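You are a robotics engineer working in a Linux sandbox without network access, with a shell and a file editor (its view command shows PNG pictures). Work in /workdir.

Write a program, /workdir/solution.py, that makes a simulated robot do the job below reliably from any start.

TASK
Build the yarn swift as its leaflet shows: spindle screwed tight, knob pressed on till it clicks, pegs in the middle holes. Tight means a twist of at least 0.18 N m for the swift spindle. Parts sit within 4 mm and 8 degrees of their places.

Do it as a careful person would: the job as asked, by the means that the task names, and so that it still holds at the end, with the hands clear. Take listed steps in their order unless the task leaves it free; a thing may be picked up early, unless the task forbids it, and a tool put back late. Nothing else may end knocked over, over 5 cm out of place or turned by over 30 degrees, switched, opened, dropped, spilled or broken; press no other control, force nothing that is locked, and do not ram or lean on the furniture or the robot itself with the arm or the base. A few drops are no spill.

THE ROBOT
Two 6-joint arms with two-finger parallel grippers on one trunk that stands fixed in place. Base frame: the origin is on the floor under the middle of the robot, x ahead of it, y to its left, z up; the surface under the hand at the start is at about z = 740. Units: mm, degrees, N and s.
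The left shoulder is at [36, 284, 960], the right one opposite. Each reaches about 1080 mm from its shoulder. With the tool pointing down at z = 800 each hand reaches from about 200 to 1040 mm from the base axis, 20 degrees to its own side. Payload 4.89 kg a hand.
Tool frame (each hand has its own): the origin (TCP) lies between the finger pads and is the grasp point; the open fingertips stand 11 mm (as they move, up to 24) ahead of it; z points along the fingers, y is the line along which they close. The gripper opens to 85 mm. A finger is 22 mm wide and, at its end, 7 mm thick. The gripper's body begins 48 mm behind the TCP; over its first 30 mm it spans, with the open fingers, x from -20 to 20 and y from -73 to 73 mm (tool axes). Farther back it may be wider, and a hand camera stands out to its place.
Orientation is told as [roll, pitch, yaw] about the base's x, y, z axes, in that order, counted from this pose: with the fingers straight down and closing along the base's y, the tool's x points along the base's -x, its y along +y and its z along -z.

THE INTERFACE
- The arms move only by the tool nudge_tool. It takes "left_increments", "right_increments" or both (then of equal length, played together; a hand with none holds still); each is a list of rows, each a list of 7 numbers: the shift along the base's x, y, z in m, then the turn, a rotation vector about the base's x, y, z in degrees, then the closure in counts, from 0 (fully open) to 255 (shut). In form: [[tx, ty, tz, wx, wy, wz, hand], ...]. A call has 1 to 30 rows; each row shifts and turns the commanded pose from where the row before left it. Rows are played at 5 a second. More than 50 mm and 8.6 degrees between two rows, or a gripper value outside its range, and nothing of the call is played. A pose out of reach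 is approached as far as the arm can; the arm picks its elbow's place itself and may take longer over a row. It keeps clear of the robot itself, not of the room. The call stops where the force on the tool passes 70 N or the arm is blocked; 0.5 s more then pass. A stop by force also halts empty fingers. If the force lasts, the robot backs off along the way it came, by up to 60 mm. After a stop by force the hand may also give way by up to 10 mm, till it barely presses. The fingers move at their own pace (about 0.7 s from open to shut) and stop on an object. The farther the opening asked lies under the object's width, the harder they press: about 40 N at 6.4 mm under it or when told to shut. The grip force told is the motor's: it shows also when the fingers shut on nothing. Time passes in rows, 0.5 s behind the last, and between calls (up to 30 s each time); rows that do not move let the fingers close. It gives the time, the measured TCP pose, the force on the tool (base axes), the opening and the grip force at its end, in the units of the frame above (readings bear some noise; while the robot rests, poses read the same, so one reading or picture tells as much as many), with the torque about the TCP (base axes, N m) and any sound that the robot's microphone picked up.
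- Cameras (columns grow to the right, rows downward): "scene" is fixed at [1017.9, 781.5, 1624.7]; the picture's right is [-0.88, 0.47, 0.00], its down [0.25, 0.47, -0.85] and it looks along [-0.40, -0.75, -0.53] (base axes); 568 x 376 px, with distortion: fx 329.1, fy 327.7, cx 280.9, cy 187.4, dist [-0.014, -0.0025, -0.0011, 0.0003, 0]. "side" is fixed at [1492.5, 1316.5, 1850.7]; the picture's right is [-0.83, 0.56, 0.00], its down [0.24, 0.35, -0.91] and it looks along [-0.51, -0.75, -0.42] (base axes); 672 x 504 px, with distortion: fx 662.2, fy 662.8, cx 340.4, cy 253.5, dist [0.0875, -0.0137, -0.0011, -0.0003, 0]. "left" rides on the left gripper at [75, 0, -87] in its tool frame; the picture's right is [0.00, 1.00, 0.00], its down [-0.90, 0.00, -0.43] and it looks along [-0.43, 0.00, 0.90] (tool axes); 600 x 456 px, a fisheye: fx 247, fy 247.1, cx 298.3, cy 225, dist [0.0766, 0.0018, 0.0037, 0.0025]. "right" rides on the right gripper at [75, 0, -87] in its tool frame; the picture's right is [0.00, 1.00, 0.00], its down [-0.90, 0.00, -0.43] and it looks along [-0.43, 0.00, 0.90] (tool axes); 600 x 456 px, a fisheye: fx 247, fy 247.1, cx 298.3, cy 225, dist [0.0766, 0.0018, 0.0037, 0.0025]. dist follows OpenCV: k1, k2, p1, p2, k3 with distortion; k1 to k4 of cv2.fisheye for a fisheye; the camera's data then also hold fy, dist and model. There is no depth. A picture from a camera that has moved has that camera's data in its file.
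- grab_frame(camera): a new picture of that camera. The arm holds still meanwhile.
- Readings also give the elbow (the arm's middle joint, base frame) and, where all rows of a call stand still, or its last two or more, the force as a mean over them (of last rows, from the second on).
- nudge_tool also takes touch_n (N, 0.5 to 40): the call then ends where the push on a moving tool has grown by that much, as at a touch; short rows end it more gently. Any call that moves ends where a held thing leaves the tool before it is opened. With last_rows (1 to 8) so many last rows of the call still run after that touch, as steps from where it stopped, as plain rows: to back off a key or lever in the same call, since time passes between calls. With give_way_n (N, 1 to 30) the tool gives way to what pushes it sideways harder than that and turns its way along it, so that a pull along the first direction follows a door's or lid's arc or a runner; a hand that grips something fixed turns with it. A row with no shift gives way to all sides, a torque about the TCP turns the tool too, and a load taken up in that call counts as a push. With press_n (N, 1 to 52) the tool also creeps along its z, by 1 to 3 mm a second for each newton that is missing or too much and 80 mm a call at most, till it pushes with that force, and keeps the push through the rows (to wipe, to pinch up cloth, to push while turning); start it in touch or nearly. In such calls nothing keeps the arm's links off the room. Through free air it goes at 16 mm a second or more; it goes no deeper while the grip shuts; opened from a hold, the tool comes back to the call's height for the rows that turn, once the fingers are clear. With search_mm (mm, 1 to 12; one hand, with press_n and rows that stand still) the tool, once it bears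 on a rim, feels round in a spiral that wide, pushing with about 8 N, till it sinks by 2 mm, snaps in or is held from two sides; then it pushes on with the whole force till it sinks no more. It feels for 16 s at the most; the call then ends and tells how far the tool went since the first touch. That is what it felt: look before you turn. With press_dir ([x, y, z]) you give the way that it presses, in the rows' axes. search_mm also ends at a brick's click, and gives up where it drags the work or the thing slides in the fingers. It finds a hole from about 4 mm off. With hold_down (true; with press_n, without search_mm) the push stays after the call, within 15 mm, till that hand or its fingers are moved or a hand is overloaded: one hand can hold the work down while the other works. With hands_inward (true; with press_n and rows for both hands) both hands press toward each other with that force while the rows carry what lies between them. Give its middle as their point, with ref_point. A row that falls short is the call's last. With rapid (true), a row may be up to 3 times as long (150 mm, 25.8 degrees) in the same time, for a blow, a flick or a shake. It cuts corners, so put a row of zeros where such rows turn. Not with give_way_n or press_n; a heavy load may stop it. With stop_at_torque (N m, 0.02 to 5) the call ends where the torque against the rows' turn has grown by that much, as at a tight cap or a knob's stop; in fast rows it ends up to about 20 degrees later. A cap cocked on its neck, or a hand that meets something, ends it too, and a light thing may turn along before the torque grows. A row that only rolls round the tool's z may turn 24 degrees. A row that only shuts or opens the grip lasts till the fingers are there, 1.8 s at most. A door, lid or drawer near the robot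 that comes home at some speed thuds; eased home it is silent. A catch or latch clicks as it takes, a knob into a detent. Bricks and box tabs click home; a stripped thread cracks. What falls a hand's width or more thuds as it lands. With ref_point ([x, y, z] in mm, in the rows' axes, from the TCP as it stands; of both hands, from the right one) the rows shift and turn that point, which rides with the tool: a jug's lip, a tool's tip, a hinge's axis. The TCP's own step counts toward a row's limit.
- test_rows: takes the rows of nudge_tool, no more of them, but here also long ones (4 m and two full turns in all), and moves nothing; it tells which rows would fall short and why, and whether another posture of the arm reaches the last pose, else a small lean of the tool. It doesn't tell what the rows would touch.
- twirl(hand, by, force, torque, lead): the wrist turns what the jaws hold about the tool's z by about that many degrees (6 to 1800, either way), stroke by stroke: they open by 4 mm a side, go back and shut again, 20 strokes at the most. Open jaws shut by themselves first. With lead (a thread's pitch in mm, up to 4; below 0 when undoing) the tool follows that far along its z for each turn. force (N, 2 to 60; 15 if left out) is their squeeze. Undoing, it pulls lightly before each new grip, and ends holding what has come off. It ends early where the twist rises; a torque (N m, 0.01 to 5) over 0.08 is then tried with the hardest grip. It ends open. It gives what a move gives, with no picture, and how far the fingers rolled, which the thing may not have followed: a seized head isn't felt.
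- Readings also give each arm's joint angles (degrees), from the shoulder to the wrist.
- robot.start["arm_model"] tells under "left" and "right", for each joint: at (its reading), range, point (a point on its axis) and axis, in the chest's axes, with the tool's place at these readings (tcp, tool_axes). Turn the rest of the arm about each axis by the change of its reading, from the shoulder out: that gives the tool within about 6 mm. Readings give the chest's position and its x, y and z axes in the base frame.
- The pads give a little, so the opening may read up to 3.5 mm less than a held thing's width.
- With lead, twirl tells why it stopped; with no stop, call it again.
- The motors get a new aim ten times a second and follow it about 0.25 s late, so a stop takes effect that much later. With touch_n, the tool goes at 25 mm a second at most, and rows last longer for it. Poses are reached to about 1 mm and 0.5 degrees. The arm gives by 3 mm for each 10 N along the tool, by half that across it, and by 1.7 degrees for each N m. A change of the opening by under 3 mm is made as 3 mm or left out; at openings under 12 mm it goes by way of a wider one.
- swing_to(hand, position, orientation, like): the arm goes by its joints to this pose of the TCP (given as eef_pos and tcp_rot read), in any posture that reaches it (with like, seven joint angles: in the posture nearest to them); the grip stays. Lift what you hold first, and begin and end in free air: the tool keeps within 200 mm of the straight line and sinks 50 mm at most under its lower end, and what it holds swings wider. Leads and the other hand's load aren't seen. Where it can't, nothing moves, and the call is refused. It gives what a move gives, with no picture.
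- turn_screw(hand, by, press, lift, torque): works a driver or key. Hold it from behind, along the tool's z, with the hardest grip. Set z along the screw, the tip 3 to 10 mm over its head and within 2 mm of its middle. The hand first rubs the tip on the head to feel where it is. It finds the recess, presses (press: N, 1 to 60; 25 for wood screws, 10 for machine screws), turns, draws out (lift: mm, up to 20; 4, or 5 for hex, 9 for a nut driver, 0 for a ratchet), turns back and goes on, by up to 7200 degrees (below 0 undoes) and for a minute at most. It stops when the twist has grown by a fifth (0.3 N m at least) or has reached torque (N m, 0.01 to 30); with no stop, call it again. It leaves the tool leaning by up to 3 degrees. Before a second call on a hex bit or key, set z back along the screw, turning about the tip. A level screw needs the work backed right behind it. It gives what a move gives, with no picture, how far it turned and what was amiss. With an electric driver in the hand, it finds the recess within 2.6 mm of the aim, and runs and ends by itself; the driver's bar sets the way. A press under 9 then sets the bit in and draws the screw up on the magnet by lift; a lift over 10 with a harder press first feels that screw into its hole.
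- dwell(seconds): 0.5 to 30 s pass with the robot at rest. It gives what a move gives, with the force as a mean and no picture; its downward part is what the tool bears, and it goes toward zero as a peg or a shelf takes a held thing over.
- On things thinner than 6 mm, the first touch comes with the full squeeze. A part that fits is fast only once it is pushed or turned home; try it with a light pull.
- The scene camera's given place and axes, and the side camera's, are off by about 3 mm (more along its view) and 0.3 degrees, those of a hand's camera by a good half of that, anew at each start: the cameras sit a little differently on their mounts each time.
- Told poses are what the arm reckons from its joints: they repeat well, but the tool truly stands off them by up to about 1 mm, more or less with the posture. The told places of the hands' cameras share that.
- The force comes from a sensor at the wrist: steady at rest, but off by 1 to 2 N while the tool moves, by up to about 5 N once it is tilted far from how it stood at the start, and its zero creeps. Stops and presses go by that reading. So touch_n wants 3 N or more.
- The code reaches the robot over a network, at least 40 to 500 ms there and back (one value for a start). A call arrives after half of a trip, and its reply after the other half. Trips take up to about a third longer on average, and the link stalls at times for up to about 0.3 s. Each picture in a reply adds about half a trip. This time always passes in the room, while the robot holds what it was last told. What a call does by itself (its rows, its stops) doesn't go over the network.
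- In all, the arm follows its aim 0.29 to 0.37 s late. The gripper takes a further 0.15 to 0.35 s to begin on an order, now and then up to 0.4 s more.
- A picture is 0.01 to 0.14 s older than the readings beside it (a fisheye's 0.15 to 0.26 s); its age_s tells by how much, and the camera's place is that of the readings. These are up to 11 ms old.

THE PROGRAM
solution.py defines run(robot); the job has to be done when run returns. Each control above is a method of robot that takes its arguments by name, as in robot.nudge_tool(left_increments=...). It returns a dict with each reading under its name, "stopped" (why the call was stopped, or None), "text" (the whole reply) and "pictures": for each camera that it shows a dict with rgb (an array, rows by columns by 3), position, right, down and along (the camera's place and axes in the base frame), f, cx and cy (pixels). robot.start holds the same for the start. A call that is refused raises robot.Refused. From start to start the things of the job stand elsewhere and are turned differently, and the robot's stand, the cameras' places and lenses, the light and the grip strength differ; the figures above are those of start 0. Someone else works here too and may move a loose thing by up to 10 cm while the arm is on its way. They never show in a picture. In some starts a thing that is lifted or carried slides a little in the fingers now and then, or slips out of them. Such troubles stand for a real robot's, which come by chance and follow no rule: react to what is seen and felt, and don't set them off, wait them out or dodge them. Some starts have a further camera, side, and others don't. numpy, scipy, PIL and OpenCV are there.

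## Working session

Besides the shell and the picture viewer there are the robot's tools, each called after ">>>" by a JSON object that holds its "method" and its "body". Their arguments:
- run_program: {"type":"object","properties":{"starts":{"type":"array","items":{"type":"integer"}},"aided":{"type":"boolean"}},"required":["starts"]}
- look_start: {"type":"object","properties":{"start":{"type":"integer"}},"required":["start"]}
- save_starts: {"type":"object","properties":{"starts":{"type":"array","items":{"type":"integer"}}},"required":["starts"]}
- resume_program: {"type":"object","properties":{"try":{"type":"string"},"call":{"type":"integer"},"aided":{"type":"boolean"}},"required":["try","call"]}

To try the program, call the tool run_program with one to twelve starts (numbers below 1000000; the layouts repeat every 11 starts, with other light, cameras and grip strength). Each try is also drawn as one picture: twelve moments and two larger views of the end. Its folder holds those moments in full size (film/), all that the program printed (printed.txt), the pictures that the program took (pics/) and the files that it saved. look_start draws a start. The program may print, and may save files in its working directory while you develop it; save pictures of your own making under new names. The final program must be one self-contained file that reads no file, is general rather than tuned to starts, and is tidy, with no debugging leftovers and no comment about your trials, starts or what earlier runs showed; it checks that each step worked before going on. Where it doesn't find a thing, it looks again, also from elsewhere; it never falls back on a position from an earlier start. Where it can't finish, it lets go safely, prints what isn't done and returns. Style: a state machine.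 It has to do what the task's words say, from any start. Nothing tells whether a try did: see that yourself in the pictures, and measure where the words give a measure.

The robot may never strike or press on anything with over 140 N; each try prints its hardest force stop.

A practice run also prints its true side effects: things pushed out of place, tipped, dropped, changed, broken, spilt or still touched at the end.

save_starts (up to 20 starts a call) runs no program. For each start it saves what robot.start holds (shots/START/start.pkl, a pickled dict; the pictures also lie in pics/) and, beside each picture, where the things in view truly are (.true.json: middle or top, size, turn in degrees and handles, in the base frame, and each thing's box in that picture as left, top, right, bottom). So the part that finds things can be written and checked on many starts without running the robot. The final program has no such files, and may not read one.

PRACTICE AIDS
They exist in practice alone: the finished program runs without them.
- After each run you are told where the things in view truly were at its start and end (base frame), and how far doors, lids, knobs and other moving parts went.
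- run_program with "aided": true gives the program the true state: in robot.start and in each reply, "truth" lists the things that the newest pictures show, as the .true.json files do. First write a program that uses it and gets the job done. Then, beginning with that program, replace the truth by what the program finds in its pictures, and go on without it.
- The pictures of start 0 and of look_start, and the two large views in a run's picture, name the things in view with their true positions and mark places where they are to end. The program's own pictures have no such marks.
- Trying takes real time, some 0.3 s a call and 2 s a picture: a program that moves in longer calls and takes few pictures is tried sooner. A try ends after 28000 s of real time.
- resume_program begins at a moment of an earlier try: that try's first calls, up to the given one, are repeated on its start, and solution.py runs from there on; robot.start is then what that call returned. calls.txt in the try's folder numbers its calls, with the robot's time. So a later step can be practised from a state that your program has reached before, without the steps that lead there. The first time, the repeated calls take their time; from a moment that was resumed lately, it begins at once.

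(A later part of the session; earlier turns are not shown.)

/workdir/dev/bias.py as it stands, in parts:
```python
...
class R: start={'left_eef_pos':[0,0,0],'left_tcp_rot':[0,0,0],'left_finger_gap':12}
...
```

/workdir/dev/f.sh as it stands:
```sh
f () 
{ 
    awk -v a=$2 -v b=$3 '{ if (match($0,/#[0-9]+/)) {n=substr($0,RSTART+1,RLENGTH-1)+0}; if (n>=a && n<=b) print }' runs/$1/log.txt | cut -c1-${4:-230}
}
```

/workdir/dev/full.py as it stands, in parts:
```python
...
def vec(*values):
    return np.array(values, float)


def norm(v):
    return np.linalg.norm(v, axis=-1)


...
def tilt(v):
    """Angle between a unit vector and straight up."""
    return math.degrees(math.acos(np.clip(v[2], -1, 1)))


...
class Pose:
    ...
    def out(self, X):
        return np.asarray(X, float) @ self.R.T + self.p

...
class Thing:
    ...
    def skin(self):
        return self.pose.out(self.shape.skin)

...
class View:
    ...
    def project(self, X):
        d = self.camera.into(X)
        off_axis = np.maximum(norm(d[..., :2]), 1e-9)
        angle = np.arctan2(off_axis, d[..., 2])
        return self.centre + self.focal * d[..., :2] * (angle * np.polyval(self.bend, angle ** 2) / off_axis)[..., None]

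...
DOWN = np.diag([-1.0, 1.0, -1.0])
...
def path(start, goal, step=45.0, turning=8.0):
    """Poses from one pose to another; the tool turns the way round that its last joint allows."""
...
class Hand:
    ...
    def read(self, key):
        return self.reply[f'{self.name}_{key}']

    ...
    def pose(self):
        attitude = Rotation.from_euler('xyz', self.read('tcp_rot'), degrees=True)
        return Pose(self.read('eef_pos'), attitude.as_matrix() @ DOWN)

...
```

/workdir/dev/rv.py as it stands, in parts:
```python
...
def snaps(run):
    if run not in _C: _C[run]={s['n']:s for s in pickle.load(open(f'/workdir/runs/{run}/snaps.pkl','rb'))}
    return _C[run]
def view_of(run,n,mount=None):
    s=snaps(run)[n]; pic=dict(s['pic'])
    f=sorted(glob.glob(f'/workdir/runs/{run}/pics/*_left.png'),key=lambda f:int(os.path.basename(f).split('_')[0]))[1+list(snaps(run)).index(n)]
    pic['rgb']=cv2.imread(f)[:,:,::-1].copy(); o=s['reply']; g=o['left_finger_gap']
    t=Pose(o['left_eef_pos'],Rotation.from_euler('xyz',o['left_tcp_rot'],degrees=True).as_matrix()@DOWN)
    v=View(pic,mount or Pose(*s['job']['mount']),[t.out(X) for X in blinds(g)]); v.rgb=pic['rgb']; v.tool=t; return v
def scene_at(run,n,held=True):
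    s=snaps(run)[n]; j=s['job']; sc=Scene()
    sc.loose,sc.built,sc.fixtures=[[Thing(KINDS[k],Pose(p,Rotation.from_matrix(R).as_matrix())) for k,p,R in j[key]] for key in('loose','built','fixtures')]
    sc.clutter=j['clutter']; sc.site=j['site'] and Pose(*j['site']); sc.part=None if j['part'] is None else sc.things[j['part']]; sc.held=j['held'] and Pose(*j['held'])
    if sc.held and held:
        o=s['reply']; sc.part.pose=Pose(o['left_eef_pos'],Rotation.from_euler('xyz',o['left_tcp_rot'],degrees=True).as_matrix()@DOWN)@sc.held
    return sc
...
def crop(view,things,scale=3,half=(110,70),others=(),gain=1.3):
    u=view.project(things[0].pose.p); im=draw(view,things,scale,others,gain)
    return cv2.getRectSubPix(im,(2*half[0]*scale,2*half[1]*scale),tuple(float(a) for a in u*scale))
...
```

```bash
cd /workdir && . dev/f.sh; f 037_start137 400 436 210; cat dev/rv.py
```

```text
      #403 726.9 {'touch_n': 6} p [447.1 102.9 824.2] F [-0.1, -0.3, 0.3] M [0.04, 0.01, 0.01] gap 27.7 | 
      refit peg [448.3 102.8 766.1] d [ 0.5 -0.3  0. ] w [0. 0. 0.] shown 0.7 col 0.40 bare 0.00 edges 0.68 votes 23  err [-0.6  0.7 -0.4] ttilt 1
      gap 11.5 held [-0.6 -0.1 57.9]
#410 t=733.3 carry peg
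#411 t=739.4 align peg
      refit peg [630.4  65.5 826.6] d [0. 0. 0.] w [0. 0. 0.] shown 0.9 col 0.57 bare 0.00 edges 0.37 votes 7 BAD err [-0.6  0.4  0.1] ttilt 0
      refit peg [628.   67.3 828.5] d [-2.4  1.8  2. ] w [ 0.9  1.6 -0. ] shown 0.9 col 0.58 bare 0.00 edges 0.44 votes 13  err [-2.3  1.9  2. ] ttilt 0
      refit peg [627.3  67.6 828.4] d [ 1.3 -0.4  1.6] w [-1.1 -1.8  0. ] shown 0.9 col 0.57 bare 0.00 edges 0.50 votes 6  err [-2.6  2.   1.8] ttilt 0
      refit peg [634.7  63.  826.8] d [0. 0. 0.] w [0. 0. 0.] shown 0.9 col 0.54 bare 0.00 edges 0.31 votes -10 BAD err [ 2.1 -1.1  0.3] ttilt 0
      refit peg [619.9  71.6 827.7] d [0. 0. 0.] w [0. 0. 0.] shown 0.9 col 0.56 bare 0.01 edges 0.29 votes -19 BAD err [-7.   4.1  0.7] ttilt 0
      refit peg [640.8  59.5 827.9] d [0. 0. 0.] w [0. 0. 0.] shown 0.9 col 0.42 bare 0.00 edges 0.27 votes -7 BAD err [ 5.8 -3.3  1. ] ttilt 0
      refit peg [610.   77.4 831.4] d [0. 0. 0.] w [0. 0. 0.] shown 0.9 col 0.62 bare 0.02 edges 0.18 votes -36 BAD err [-13.1   7.7   2.9] ttilt 0
      refit peg [650.9  53.8 831.8] d [0.2 0.1 0. ] w [-0.7 -0.9 -0.2] shown 0.9 col 0.09 bare 0.00 edges 0.71 votes 15  err [11.7 -6.4  3.2] ttilt 0
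      refit peg [599.4  83.5 838.5] d [0. 0. 0.] w [0. 0. 0.] shown 0.9 col 0.48 bare 0.17 edges 0.17 votes -48 BAD err [-19.5  11.5   7.2] ttilt 0
      refit peg [661.2  47.7 839.2] d [0. 0. 0.] w [0. 0. 0.] shown 1.0 col 0.03 bare 0.00 edges 0.22 votes 21 BAD err [ 18.2 -10.4   8. ] ttilt 0
      refit peg [628.5  66.9 825.7] d [-1.8  1.3  3.1] w [2.  3.7 0. ] shown 0.9 col 0.57 bare 0.00 edges 0.47 votes 5  err [-1.   1.  -0.9] ttilt 0
      refit peg [628.2  67.  826.2] d [ 2.3 -1.   3.4] w [-0.5 -0.8  0. ] shown 0.9 col 0.58 bare 0.00 edges 0.50 votes 7  err [-1.3  1.2 -0.4] ttilt 0
      refit peg [634.7  63.  822.8] d [0. 0. 0.] w [0. 0. 0.] shown 1.0 col 0.54 bare 0.00 edges 0.36 votes 5 BAD err [ 2.1 -1.1 -3.7] ttilt 0
      refit peg [619.9  71.6 823.7] d [0. 0. 0.] w [0. 0. 0.] shown 1.0 col 0.54 bare 0.02 edges 0.20 votes -37 BAD err [-7.   4.1 -3.3] ttilt 0
      refit peg [640.8  59.5 823.9] d [0. 0. 0.] w [0. 0. 0.] shown 0.9 col 0.49 bare 0.00 edges 0.23 votes -13 BAD err [ 5.8 -3.3 -3. ] ttilt 0
      refit peg [610.   77.4 827.4] d [0. 0. 0.] w [0. 0. 0.] shown 0.9 col 0.67 bare 0.02 edges 0.18 votes -48 BAD err [-13.1   7.7  -1.1] ttilt 0
      refit peg [652.3  53.  829. ] d [ 1.6 -0.8  1.2] w [-0.2 -0.2 -0.2] shown 1.0 col 0.09 bare 0.00 edges 0.73 votes 16  err [13.4 -7.5  0.6] ttilt 0
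      refit peg [599.4  83.5 834.5] d [0. 0. 0.] w [0. 0. 0.] shown 0.9 col 0.44 bare 0.28 edges 0.11 votes -68 BAD err [-19.5  11.5   3.2] ttilt 0
      refit peg [661.2  47.7 835.2] d [0. 0. 0.] w [0. 0. 0.] shown 1.0 col 0.06 bare 0.00 edges 0.12 votes -26 BAD err [ 18.2 -10.4   4. ] ttilt 0
      refit peg [630.1  66.  819.2] d [-0.2  0.5  0.6] w [-2.1 -3.7  0. ] shown 1.0 col 0.67 bare 0.00 edges 0.40 votes -5  err [-2.3  1.8 -7.4] ttilt 0
      refit peg [628.2  67.1 821.2] d [ 2.2 -0.9  2.5] w [-4.5 -7.6  0. ] shown 1.0 col 0.66 bare 0.01 edges 0.42 votes 1  err [-4.   2.8 -5.3] ttilt 0
      refit peg [630.8  65.7 822.6] d [-3.9  2.7  3.7] w [-1.5 -2.5  0. ] shown 0.9 col 0.67 bare 0.00 edges 0.47 votes 8  err [-2.8  2.2 -4.1] ttilt 0
      refit peg [619.9  71.6 819.7] d [0. 0. 0.] w [0. 0. 0.] shown 0.9 col 0.71 bare 0.02 edges 0.19 votes -39 BAD err [-7.   4.1 -7.3] ttilt 0
      refit peg [640.8  59.5 819.9] d [0. 0. 0.] w [0. 0. 0.] shown 0.9 col 0.61 bare 0.00 edges 0.37 votes 0 BAD err [ 5.8 -3.3 -7. ] ttilt 0
      refit peg [610.   77.4 823.4] d [0. 0. 0.] w [0. 0. 0.] shown 1.0 col 0.70 bare 0.03 edges 0.17 votes -49 BAD err [-13.1   7.7  -5.1] ttilt 0
      refit peg [650.7  53.7 823.8] d [0. 0. 0.] w [0. 0. 0.] shown 0.9 col 0.18 bare 0.00 edges 0.33 votes 7 BAD err [11.9 -6.8 -4.6] ttilt 0
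      refit peg [599.4  83.5 830.5] d [0. 0. 0.] w [0. 0. 0.] shown 1.0 col 0.43 bare 0.32 edges 0.14 votes -61 BAD err [-19.5  11.5  -0.8] ttilt 0
      refit peg [661.2  47.7 831.2] d [0. 0. 0.] w [0. 0. 0.] shown 1.0 col 0.08 bare 0.00 edges 0.07 votes -11 BAD err [ 18.2 -10.4  -0. ] ttilt 0
      swift lower foot [655.7 -22.  750. ] yaw 152.3 d [ 0.2 -0.7  0. ] w [ 0.  0. -0.] edges 0.45  err [-1.3  1.  -0. ] yaw -0.7 ttilt 0
      swift lower arm [655.3 -21.3 792.2] yaw 105.9 d [ 0.  -0.3  0.1] w [ 0.3  0.5 -0.2] edges 0.68  err [-1.7  1.7  0.2] yaw -0.1 ttilt 0
      refit lower arm [655.3 -21.3 792.2] d [ 0. -0.  0.] w [0.  0.1 0. ] shown 0.4 col 0.84 bare 0.02 edges 0.68 votes 91  err [-1.7  1.7  0.2] yaw -0.1 ttilt 0
#413 t=740.4 lower peg
      #418 748.1 {'touch_n': 5} p [632.7  65.1 866.5] F [-0.1, -0.3, 2.0] M [0.1, 0.03, 0.0] gap 11.5 | heard: pop / stopped in row 9 (left hand): the force on the tool changed by as much as was asked; the comm
      #419 748.9 {'touch_n': 4} p [632.8  65.1 867. ] F [-0.1, 0.1, 2.0] M [0.02, 0.01, -0.01] gap 11.5 | stopped in row 1 (left hand): the force on the tool changed by as much as was asked; the commanded pose 
      #420 750.1 {'touch_n': 4} p [632.2  64.8 867. ] F [0.2, 0.4, 1.1] M [0.01, 0.08, -0.01] gap 11.5 | stopped in row 3 (left hand): the force on the tool changed by as much as was asked; the commanded pose n
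      high [ 1.1 -0.  26.6]
#422 t=753.9 align peg
      refit peg [631.7  65.1 826.5] d [0. 0. 0.] w [0. 0. 0.] shown 1.0 col 0.55 bare 0.00 edges 0.38 votes 10 BAD err [-2.3  2.   2. ] ttilt 2
      refit peg [631.7  65.1 826.5] d [0. 0. 0.] w [0. 0. 0.] shown 0.9 col 0.57 bare 0.00 edges 0.31 votes 9 BAD err [-2.3  2.   2. ] ttilt 2
      refit peg [628.5  66.7 825.7] d [ 1.1 -0.9 -1. ] w [-0.5 -0.3  0.1] shown 0.9 col 0.56 bare 0.00 edges 0.51 votes 5  err [-3.9  2.8  1.2] ttilt 2
      refit peg [633.3  64.5 826.9] d [-2.6  1.8  0.2] w [ 1.3  2.3 -0. ] shown 1.0 col 0.54 bare 0.00 edges 0.48 votes 15  err [-1.6  1.9  2.4] ttilt 2
      refit peg [621.6  71.  827.8] d [0. 0. 0.] w [0. 0. 0.] shown 0.9 col 0.55 bare 0.01 edges 0.21 votes -30 BAD err [-8.4  5.5  2.8] ttilt 2
      refit peg [638.8  60.8 826.5] d [-2.9  1.5 -1.1] w [ 1.6  3.  -0.1] shown 0.9 col 0.50 bare 0.00 edges 0.41 votes 3  err [ 1.9 -0.6  1.7] ttilt 2
      refit peg [612.   76.5 831.5] d [0. 0. 0.] w [0. 0. 0.] shown 0.9 col 0.61 bare 0.03 edges 0.19 votes -34 BAD err [-14.1   8.8   5.1] ttilt 2
      refit peg [650.1  54.5 830.5] d [-1.3  0.8 -0.6] w [ 0.4  0.9 -0.1] shown 0.9 col 0.16 bare 0.00 edges 0.71 votes 15  err [ 8.5 -4.2  4.2] ttilt 2
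      refit peg [601.9  82.4 838.7] d [0. 0. 0.] w [0. 0. 0.] shown 0.9 col 0.55 bare 0.08 edges 0.16 votes -50 BAD err [-20.1  12.3   9.4] ttilt 2
      refit peg [661.6  47.8 838.1] d [0. 0. 0.] w [0. 0. 0.] shown 0.9 col 0.05 bare 0.00 edges 0.21 votes 16 BAD err [15.6 -8.4  8.8] ttilt 2
      refit peg [631.7  65.1 822.5] d [0. 0. 0.] w [0. 0. 0.] shown 1.0 col 0.55 bare 0.00 edges 0.38 votes 4 BAD err [-2.3  2.  -2. ] ttilt 2
      refit peg [629.5  66.  823. ] d [ 2.  -1.6  0.2] w [0.5 1.3 0.1] shown 0.9 col 0.56 bare 0.00 edges 0.50 votes 3  err [-2.3  1.7 -1.7] ttilt 2
      refit peg [633.8  64.1 825.6] d [-2.1  1.5  3. ] w [ 1.6  2.8 -0. ] shown 1.0 col 0.54 bare 0.00 edges 0.48 votes 14  err [-0.8  1.4  1.1] ttilt 2
      refit peg [621.6  71.  823.8] d [0. 0. 0.] w [0. 0. 0.] shown 1.0 col 0.52 bare 0.01 edges 0.26 votes -27 BAD err [-8.4  5.5 -1.2] ttilt 2
      refit peg [639.8  60.5 823.8] d [-2.   1.2  0.2] w [ 2.5  4.4 -0. ] shown 1.0 col 0.48 bare 0.00 edges 0.46 votes 2  err [ 3.4 -1.3 -0.8] ttilt 2
      refit peg [612.   76.5 827.5] d [0. 0. 0.] w [0. 0. 0.] shown 0.9 col 0.60 bare 0.02 edges 0.20 votes -34 BAD err [-14.1   8.8   1.1] ttilt 2
      refit peg [651.5  53.6 827.9] d [ 0.1 -0.   0.7] w [ 0.9  1.6 -0.1] shown 0.9 col 0.16 bare 0.00 edges 0.78 votes 17  err [10.2 -5.2  1.7] ttilt 2
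      refit peg [601.9  82.4 834.7] d [0. 0. 0.] w [0. 0. 0.] shown 0.9 col 0.58 bare 0.08 edges 0.16 votes -46 BAD err [-20.1  12.3   5.4] ttilt 2
      refit peg [661.6  47.8 834.1] d [0. 0. 0.] w [0. 0. 0.] shown 0.9 col 0.05 bare 0.00 edges 0.32 votes 14 BAD err [15.6 -8.4  4.8] ttilt 2
      refit peg [631.7  65.1 818.5] d [0. 0. 0.] w [0. 0. 0.] shown 1.0 col 0.60 bare 0.00 edges 0.37 votes -9 BAD err [-2.3  2.  -6. ] ttilt 2
      refit peg [627.4  67.6 818.7] d [0. 0. 0.] w [0. 0. 0.] shown 1.0 col 0.62 bare 0.01 edges 0.34 votes -16 BAD err [-4.9  3.5 -5.9] ttilt 2
      refit peg [634.1  63.8 821.1] d [-1.8  1.2  2.5] w [-2.3 -3.9 -0. ] shown 1.0 col 0.65 bare 0.00 edges 0.44 votes 11  err [-3.1  2.6 -3.7] ttilt 2
      refit peg [621.6  71.  819.8] d [0. 0. 0.] w [0. 0. 0.] shown 1.0 col 0.53 bare 0.01 edges 0.19 votes -37 BAD err [-8.4  5.5 -5.2] ttilt 2
      refit peg [641.8  59.3 819.6] d [0. 0. 0.] w [0. 0. 0.] shown 1.0 col 0.60 bare 0.00 edges 0.31 votes 4 BAD err [ 3.7 -1.5 -5.4] ttilt 2
      refit peg [612.   76.5 823.5] d [0. 0. 0.] w [0. 0. 0.] shown 1.0 col 0.70 bare 0.02 edges 0.15 votes -48 BAD err [-14.1   8.8  -2.9] ttilt 2
      refit peg [653.4  52.5 824.6] d [ 2.  -1.2  1.5] w [-1.6 -2.8  0. ] shown 0.9 col 0.18 bare 0.00 edges 0.62 votes 10  err [10.5 -5.5 -2.3] ttilt 2
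      refit peg [601.9  82.4 830.7] d [0. 0. 0.] w [0. 0. 0.] shown 1.0 col 0.50 bare 0.24 edges 0.12 votes -61 BAD err [-20.1  12.3   1.4] ttilt 2
      refit peg [661.6  47.8 830.1] d [0. 0. 0.] w [0. 0. 0.] shown 0.9 col 0.09 bare 0.00 edges 0.14 votes -8 BAD err [15.6 -8.4  0.8] ttilt 2
      swift lower foot [655.5 -21.8 750. ] yaw 152.4 d [-0.2  0.3  0. ] w [-0. -0.  0.] edges 0.10  err [-1.5  1.2  0. ] yaw -0.6 ttilt 0
      swift lower arm [655.5 -21.6 792. ] yaw 106.3 d [ 0.3 -0.3 -0.1] w [0.  0.3 0.4] edges 0.71  err [-1.5  1.4  0. ] yaw 0.3 ttilt 0
      refit lower arm [655.6 -21.6 792. ] d [ 0. -0.  0.] w [0.  0.1 0. ] shown 0.4 col 0.85 bare 0.02 edges 0.71 votes 100  err [-1.4  1.4  0. ] yaw 0.3 ttilt 0
#424 t=754.9 lower peg
      #426 760.1 {'touch_n': 5} p [633.   63.5 866.8] F [-0.4, -0.1, 1.6] M [0.13, -0.02, 0.0] gap 11.5 | stopped in row 9 (left hand): the force on the tool changed by as much as was asked; the commanded pose 
      #427 761.6 {'touch_n': 4} p [633.1  63.4 865.9] F [0.0, 0.1, 2.0] M [0.11, 0.05, -0.02] gap 11.5 | stopped in row 4 (left hand): the force on the tool changed by as much as was asked; the commanded pose n
      #428 762.9 {'touch_n': 4} p [633.   63.6 865.2] F [-0.4, 0.7, 2.3] M [0.1, 0.04, -0.01] gap 11.5 | stopped in row 4 (left hand): the force on the tool changed by as much as was asked; the commanded pose n
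      high [ 1.6 -1.2 26.2]
#430 t=766.7 align peg
      refit peg [631.9  63.7 826.2] d [-0.1  0.1  0. ] w [0.1 0.1 0. ] shown 1.0 col 0.55 bare 0.00 edges 0.45 votes 15  err [-0.9  1.5  1.7] ttilt 2
      refit peg [631.2  64.1 827. ] d [-0.8  0.5  0.8] w [ 0.3  0.5 -0. ] shown 1.0 col 0.55 bare 0.00 edges 0.49 votes 17  err [-1.5  1.8  2.5] ttilt 2
      refit peg [629.1  65.2 825.2] d [ 1.3 -0.8 -1.3] w [ 0.2  0.1 -0. ] shown 1.0 col 0.55 bare 0.00 edges 0.49 votes 8  err [-2.   2.   0.6] ttilt 2
      refit peg [634.9  62.  826.3] d [-1.3  0.9  0.1] w [1.  1.5 0. ] shown 1.0 col 0.52 bare 0.00 edges 0.43 votes 2  err [0.9 0.5 1.8] ttilt 2
      refit peg [622.   69.3 827.7] d [0. 0. 0.] w [0. 0. 0.] shown 0.9 col 0.56 bare 0.00 edges 0.29 votes -21 BAD err [-6.8  4.9  2.7] ttilt 2
      refit peg [642.   57.7 827.1] d [0. 0. 0.] w [0. 0. 0.] shown 0.9 col 0.40 bare 0.00 edges 0.28 votes -7 BAD err [ 5.1 -2.   2.1] ttilt 2
      refit peg [612.5  74.9 831.6] d [0. 0. 0.] w [0. 0. 0.] shown 0.9 col 0.61 bare 0.02 edges 0.23 votes -27 BAD err [-12.4   8.2   5.1] ttilt 2
      refit peg [651.7  52.2 830.4] d [0. 0. 0.] w [0. 0. 0.] shown 0.9 col 0.11 bare 0.00 edges 0.39 votes 9 BAD err [10.9 -5.4  4. ] ttilt 2
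      refit peg [602.7  80.6 838.8] d [0. 0. 0.] w [0. 0. 0.] shown 0.9 col 0.52 bare 0.13 edges 0.17 votes -46 BAD err [-18.3  11.6   9.5] ttilt 2
      refit peg [661.9  46.3 837.1] d [0. 0. 0.] w [0. 0. 0.] shown 0.9 col 0.07 bare 0.00 edges 0.24 votes 3 BAD err [17.  -8.9  7.9] ttilt 2
      refit peg [631.8  63.8 825.8] d [-0.2  0.2  3.6] w [ 0.7  1.  -0. ] shown 1.0 col 0.55 bare 0.00 edges 0.45 votes 16  err [-0.7  1.4  1.2] ttilt 2
      refit peg [629.8  64.9 822.8] d [ 2.  -1.1  0.3] w [ 1.2  1.7 -0.1] shown 1.0 col 0.55 bare 0.01 edges 0.56 votes 16  err [-0.7  1.3 -1.9] ttilt 2
      refit peg [632.1  63.5 825.1] d [-4.1  2.4  2.8] w [ 3.3  5.6 -0. ] shown 1.0 col 0.54 bare 0.00 edges 0.45 votes 15  err [-0.3  1.1  0.6] ttilt 2
      refit peg [622.   69.3 823.7] d [0. 0. 0.] w [0. 0. 0.] shown 1.0 col 0.54 bare 0.00 edges 0.32 votes -18 BAD err [-6.8  4.9 -1.3] ttilt 2
      refit peg [642.   57.7 823.1] d [0. 0. 0.] w [0. 0. 0.] shown 0.9 col 0.41 bare 0.00 edges 0.25 votes -9 BAD err [ 5.1 -2.  -1.9] ttilt 2
      refit peg [612.5  74.9 827.6] d [0. 0. 0.] w [0. 0. 0.] shown 0.9 col 0.62 bare 0.02 edges 0.21 votes -30 BAD err [-12.4   8.2   1.1] ttilt 2
      refit peg [651.7  52.2 826.4] d [0. 0. 0.] w [0. 0. 0.] shown 0.9 col 0.17 bare 0.00 edges 0.47 votes 11 BAD err [10.9 -5.4  0. ] ttilt 2
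      refit peg [602.7  80.6 834.8] d [0. 0. 0.] w [0. 0. 0.] shown 0.9 col 0.52 bare 0.12 edges 0.19 votes -46 BAD err [-18.3  11.6   5.5] ttilt 2
      refit peg [661.9  46.3 833.1] d [0. 0. 0.] w [0. 0. 0.] shown 0.9 col 0.07 bare 0.00 edges 0.30 votes 4 BAD err [17.  -8.9  3.9] ttilt 2
      refit peg [631.8  63.7 822.7] d [-0.2  0.1  4.6] w [-2.  -3.6  0. ] shown 1.0 col 0.63 bare 0.00 edges 0.49 votes 18  err [-2.4  2.4 -1.8] ttilt 2
      refit peg [630.3  64.6 818.5] d [ 2.5 -1.4 -0. ] w [-1.2 -2.2 -0. ] shown 1.0 col 0.61 bare 0.01 edges 0.50 votes 8  err [-1.8  1.9 -6.1] ttilt 2
      refit peg [636.2  61.1 818.3] d [0. 0. 0.] w [0. 0. 0.] shown 1.0 col 0.62 bare 0.00 edges 0.37 votes 9 BAD err [ 1.6 -0.  -6.3] ttilt 2
      refit peg [622.   69.3 819.7] d [0. 0. 0.] w [0. 0. 0.] shown 1.0 col 0.59 bare 0.00 edges 0.27 votes -27 BAD err [-6.8  4.9 -5.3] ttilt 2
      refit peg [642.   57.7 819.1] d [0. 0. 0.] w [0. 0. 0.] shown 0.9 col 0.57 bare 0.00 edges 0.32 votes -9 BAD err [ 5.1 -2.  -5.9] ttilt 2
      refit peg [612.5  74.9 823.6] d [0. 0. 0.] w [0. 0. 0.] shown 1.0 col 0.68 bare 0.01 edges 0.18 votes -43 BAD err [-12.4   8.2  -2.9] ttilt 2
      refit peg [651.7  52.2 822.4] d [0. 0. 0.] w [0. 0. 0.] shown 0.9 col 0.19 bare 0.00 edges 0.20 votes 6 BAD err [10.9 -5.4 -4. ] ttilt 2
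      refit peg [602.7  80.6 830.8] d [0. 0. 0.] w [0. 0. 0.] shown 1.0 col 0.47 bare 0.20 edges 0.13 votes -64 BAD err [-18.3  11.6   1.5] ttilt 2
      refit peg [661.9  46.3 829.1] d [0. 0. 0.] w [0. 0. 0.] shown 0.9 col 0.09 bare 0.00 edges 0.06 votes -7 BAD err [17.  -8.9 -0.1] ttilt 2
      swift lower foot [655.6 -22.1 750. ] yaw 152.3 d [ 0.1 -0.3 -0. ] w [-0.   0.  -0.1] edges 0.45  err [-1.4  0.9 -0. ] yaw -0.7 ttilt 0
      swift lower arm [655.5 -21.7 792.1] yaw 106.3 d [-0.1 -0.1  0.1] w [ 0.   0.3 -0.1] edges 0.69  err [-1.5  1.3  0.1] yaw 0.3 ttilt 0
      refit lower arm [655.5 -21.7 792.1] d [-0.  0.  0.] w [0.  0.1 0. ] shown 0.4 col 0.84 bare 0.03 edges 0.68 votes 94  err [-1.5  1.3  0.1] yaw 0.3 ttilt 0
#432 t=767.7 lower peg
import sys,pickle,time,os,glob
sys.path.insert(0,'/workdir/dev'); import mont
exec(open('/workdir/dev/full.py').read())
np.set_printoptions(precision=1,suppress=True,linewidth=200)
KINDS={k.name:k for k in set(STEPS)|{BLOCK,LEAFLET}}
_C={}
def snaps(run):
    if run not in _C: _C[run]={s['n']:s for s in pickle.load(open(f'/workdir/runs/{run}/snaps.pkl','rb'))}
    return _C[run]
def view_of(run,n,mount=None):
    s=snaps(run)[n]; pic=dict(s['pic'])
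    f=sorted(glob.glob(f'/workdir/runs/{run}/pics/*_left.png'),key=lambda f:int(os.path.basename(f).split('_')[0]))[1+list(snaps(run)).index(n)]
    pic['rgb']=cv2.imread(f)[:,:,::-1].copy(); o=s['reply']; g=o['left_finger_gap']
    t=Pose(o['left_eef_pos'],Rotation.from_euler('xyz',o['left_tcp_rot'],degrees=True).as_matrix()@DOWN)
    v=View(pic,mount or Pose(*s['job']['mount']),[t.out(X) for X in blinds(g)]); v.rgb=pic['rgb']; v.tool=t; return v
def scene_at(run,n,held=True):
    s=snaps(run)[n]; j=s['job']; sc=Scene()
    sc.loose,sc.built,sc.fixtures=[[Thing(KINDS[k],Pose(p,Rotation.from_matrix(R).as_matrix())) for k,p,R in j[key]] for key in('loose','built','fixtures')]
    sc.clutter=j['clutter']; sc.site=j['site'] and Pose(*j['site']); sc.part=None if j['part'] is None else sc.things[j['part']]; sc.held=j['held'] and Pose(*j['held'])
    if sc.held and held:
        o=s['reply']; sc.part.pose=Pose(o['left_eef_pos'],Rotation.from_euler('xyz',o['left_tcp_rot'],degrees=True).as_matrix()@DOWN)@sc.held
    return sc
def draw(view, things, scale=2, others=(), gain=1.3):
    im = cv2.resize(np.clip(np.asarray(view.rgb)[:, :, ::-1] * gain, 0, 255).astype(np.uint8), None, fx=scale, fy=scale, interpolation=cv2.INTER_CUBIC)
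    for t in things:
        X,g,off,st=view.edges(t,[o for o in list(things)+list(others) if o is not t],2)
        if len(X):
          for u,ok in zip(view.project(X),(np.abs(off)<1.1)&(st>.15)): cv2.circle(im, tuple(int(round(a)) for a in ((u + .5) * scale - .5) * 16), 14, (0, 255, 255) if ok else (255,0,255), -1, cv2.LINE_AA, 4)
    return im
def crop(view,things,scale=3,half=(110,70),others=(),gain=1.3):
    u=view.project(things[0].pose.p); im=draw(view,things,scale,others,gain)
    return cv2.getRectSubPix(im,(2*half[0]*scale,2*half[1]*scale),tuple(float(a) for a in u*scale))
PAL=dict(table=(60,160,60),blue=(255,0,0),red=(0,0,255),grey=(230,230,230),brass=(0,255,255),black=(40,40,40)); PAL['light wood']=(120,190,240); PAL['dark wood']=(30,60,130)
def labels(v):
    im=sum(v.shares[k][...,None]*np.array(c) for k,c in PAL.items())+(1-sum(v.shares.values()))[...,None]*np.array((255,0,255))
    im[~v.usable]*=.4
    return im.astype(np.uint8)
def ev(e): return {k:round(float(v),2) for k,v in vars(e).items()}
```

```bash
cd /workdir && grep -n "def apart" -A4 src/p1.py && cat > /tmp/t31.py <<'E'
exec(open('/workdir/dev/rv.py').read())
ims=[]
for run,n0,gain in (('037_start137',411,1.2),('037_start137',385,1.2),('037_start151',592,1.2)):
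    n=min(k for k,s in snaps(run).items() if k>n0 and (s['state']=='align' or '151' in run))
    v=view_of(run,n); sc=scene_at(run,n)
    a=crop(v,[sc.part],5,(50,45),sc.things,gain); 
    im=cv2.resize(np.clip(v.rgb[:,:,::-1]*gain,0,255).astype(np.uint8),None,fx=5,fy=5,interpolation=cv2.INTER_CUBIC)
    b=cv2.getRectSubPix(im,(500,450),tuple(float(x) for x in v.project(sc.part.pose.p)*5))
    ims.append(np.vstack([a,b]))
cv2.imwrite('/tmp/a.png',np.hstack(ims))
E
OMP_NUM_THREADS=1 python3 /tmp/t31.py
```

```text
108:def apart(a, b):
109-    """The distance and the angle between two poses, added up."""
110-    return norm(a.p - b.p) + norm(turn_of(a.R @ b.R.T))
111-
112-
```

View /tmp/a.png

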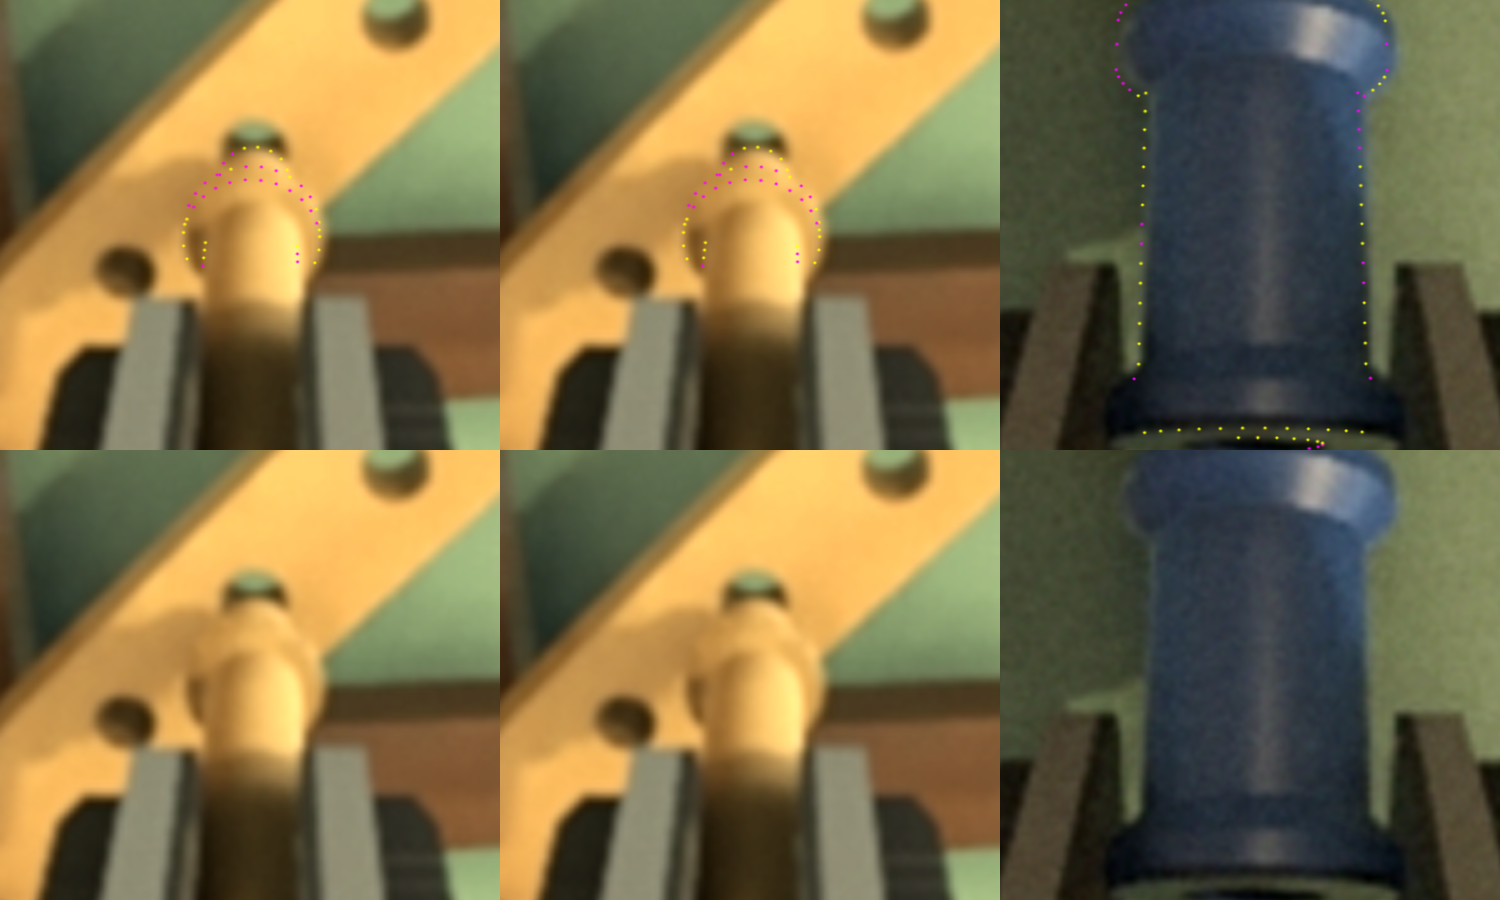

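```bash
cd /workdir && cat > dev/held.py <<'E'
exec(open('/workdir/dev/bias.py').read().split("if __name__")[0])
def allcases(kind):
    for d in sorted(glob.glob('/workdir/runs/0*')):
        run=os.path.basename(d)
        if run[:3]<'020' or not os.path.exists(d+'/snaps.pkl'): continue
        S=snaps(run); ns=list(S)
        for i,n in enumerate(ns):
            s=S[n]
            if s['state']=='align' and s['job']['held'] and s['truth']:
                try: sc=scene_at(run,n)
                except Exception: continue
                if sc.part is not None and (kind is None or sc.part.kind is kind): yield run,S[ns[i-1]]['state'],n,sc,s
_KEY = {'lower foot': 'lower', 'upper foot': 'upper', 'lower arm': 'arm', 'upper arm': 'arm', 'peg block': 'block', 'peg': 'swift peg'}
def true_of(t,s):
    mid=t.pose.out((t.shape.skin.max(0)+t.shape.skin.min(0))/2)
    c=[x for x in s['truth'] if _KEY.get(t.kind.name,t.kind.name) in x['name']]
    if not c: return mid,None
    return mid,min(c,key=lambda x:norm(vec(*x['centre'])-mid))
if __name__=='__main__':
    tot=collections.Counter()
    for run,prev,n,sc,s in allcases(None):
        if prev!='pick': continue
        mid,x=true_of(sc.part,s); tot[sc.part.kind.name]+=1
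        if x is None: continue
        o=s['reply']; Rt=Rotation.from_euler('xyz',o['left_tcp_rot'],degrees=True).as_matrix()@DOWN
        d=(vec(*x['centre'])-mid)@Rt; tt=x.get('tilt') or 0; mt=tilt(sc.part.pose.R[:,2]); dt=min(abs(tt-mt),abs(180-tt-mt))
        if norm(d)>2.8 or dt>2.5: print(run,n,sc.part.kind.name,'true-exp in tool',d,'tilt true',tt,'model',round(mt),'lean',round(tilt(-Rt[:,2])))
    print(tot)
E
OMP_NUM_THREADS=1 python3 dev/held.py
```

```text
020_start0 48 lower foot true-exp in tool [ 1.3 -2.5 -0.4] tilt true 0 model 0 lean 0
020_start0 324 knob true-exp in tool [ 2.4 -1.7 -0.7] tilt true 0 model 0 lean 0
020_start0 363 peg true-exp in tool [-1.1 -1.2  2.3] tilt true 1 model 0 lean 0
020_start0 438 peg true-exp in tool [-0.7 -3.   1. ] tilt true 1 model 0 lean 1
020_start1 235 lower arm true-exp in tool [-3.1  0.3  3.2] tilt true 3 model 0 lean 30
020_start1 324 upper arm true-exp in tool [-2.8  1.   3.9] tilt true 177 model 180 lean 15
020_start5 273 upper arm true-exp in tool [-2.1  0.3  3.2] tilt true 176 model 180 lean 30
021_start8 292 upper foot true-exp in tool [-4.  -0.3  0.3] tilt true 180 model 180 lean 0
021_start8 324 upper foot true-exp in tool [-3.8 -0.5  0.3] tilt true 180 model 180 lean 0
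021_start8 352 upper foot true-exp in tool [-4.3 -0.5 -0.3] tilt true 180 model 180 lean 0
021_start8 384 upper foot true-exp in tool [-4.  -0.2 -0.3] tilt true 180 model 180 lean 0
021_start8 442 upper foot true-exp in tool [-3.5 -0.4 -0.1] tilt true 180 model 180 lean 0
021_start8 524 upper foot true-exp in tool [-3.2  0.7  1.7] tilt true 179 model 180 lean 0
023_start101 99 spindle true-exp in tool [2.7 0.8 0.7] tilt true 1 model 0 lean 45
023_start104 99 spindle true-exp in tool [ 2.1 -0.6 -2. ] tilt true 90 model 90 lean 1
023_start105 611 roller true-exp in tool [ 0.3  0.6 -2.8] tilt true 0 model 0 lean 0
024_start113 409 upper arm true-exp in tool [ 3.  -0.2  0.2] tilt true 179 model 180 lean 1
025_start114 231 spindle true-exp in tool [1.  0.4 3. ] tilt true 0 model 0 lean 40
025_start114 289 spindle true-exp in tool [1.1 0.  2.7] tilt true 0 model 0 lean 41
025_start114 349 spindle true-exp in tool [1.  0.3 3.2] tilt true 0 model 0 lean 40
025_start114 406 spindle true-exp in tool [1.4 0.4 3.5] tilt true 0 model 0 lean 42
025_start114 465 spindle true-exp in tool [1.7 0.4 3.5] tilt true 0 model 0 lean 34
025_start114 523 spindle true-exp in tool [ 0.6 -0.2  3.5] tilt true 1 model 0 lean 45
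025_start115 54 lower foot true-exp in tool [-0.7 -1.  12.3] tilt true 0 model 0 lean 0
025_start116 460 upper arm true-exp in tool [-1.3  0.5  3.8] tilt true 177 model 180 lean 1
025_start117 156 spindle true-exp in tool [ 2.7  0.5 -0.7] tilt true 90 model 90 lean 28
025_start117 575 peg true-exp in tool [-6.  -0.5 18.5] tilt true 2 model 0 lean 1
025_start117 719 roller true-exp in tool [0.2 0.2 1.1] tilt true 95 model 90 lean 3
025_start117 780 roller true-exp in tool [ 1.4 -0.4  3.8] tilt true 89 model 90 lean 30
025_start117 934 roller true-exp in tool [-0.2  0.7  2. ] tilt true 4 model 0 lean 43
025_start117 1102 peg true-exp in tool [5.4 0.7 3.3] tilt true 105 model 90 lean 28
025_start118 103 spindle true-exp in tool [ 1.4 -0.6 -2.9] tilt true 90 model 90 lean 1
025_start118 763 peg true-exp in tool [-0.7  0.2  1. ] tilt true 3 model 0 lean 46
026_start122 78 upper foot true-exp in tool [ 0.4 -0.8  4.3] tilt true 4 model 180 lean 0
026_start122 465 knob true-exp in tool [ -0.9   0.9 -46.9] tilt true 15 model 0 lean 0
026_start122 537 knob true-exp in tool [-0.5 -0.9  1. ] tilt true 6 model 0 lean 31
026_start126 242 lower arm true-exp in tool [0.7 0.2 3.6] tilt true 2 model 0 lean 0
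026_start126 270 upper arm true-exp in tool [-3.6  0.4  5.3] tilt true 175 model 180 lean 30
026_start127 127 spindle true-exp in tool [-0.6 -0.4  2.9] tilt true 1 model 0 lean 38
026_start127 296 upper arm true-exp in tool [-4.  -0.6  4.7] tilt true 178 model 180 lean 42
026_start127 525 roller true-exp in tool [-0.4 -0.  -2.9] tilt true 0 model 0 lean 0
027_start130 510 upper arm true-exp in tool [ 0.8 -0.3  5.6] tilt true 176 model 180 lean 0
027_start130 537 knob true-exp in tool [ 2.7 -0.7 -0.5] tilt true 0 model 0 lean 0
027_start130 944 roller true-exp in tool [ 0.3 -1.7  2.3] tilt true 1 model 0 lean 48
027_start131 370 knob true-exp in tool [ 3.2 -1.1 -0.5] tilt true 0 model 0 lean 1
030_start128 1075 peg true-exp in tool [-0.4  0.1  2.4] tilt true 3 model 0 lean 46
037_start148 306 knob true-exp in tool [ 0.8  0.5 -2.7] tilt true 0 model 0 lean 0
037_start149 692 roller true-exp in tool [-0.9 -0.5  2.8] tilt true 88 model 90 lean 4
037_start151 299 upper arm true-exp in tool [ 0.1 -0.3  3.6] tilt true 178 model 180 lean 15
037_start151 630 roller true-exp in tool [-0.5  1.  -2.5] tilt true 72 model 90 lean 3
037_start151 677 roller true-exp in tool [  5.5  -0.6 -22.4] tilt true 13 model 1 lean 1
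037_start151 788 peg true-exp in tool [ 0.7 -0.1  2.4] tilt true 3 model 0 lean 47
Counter({'roller': 179, 'peg': 165, 'spindle': 81, 'upper arm': 70, 'upper foot': 57, 'lower foot': 49, 'lower arm': 47, 'washer': 46, 'knob': 43})
```

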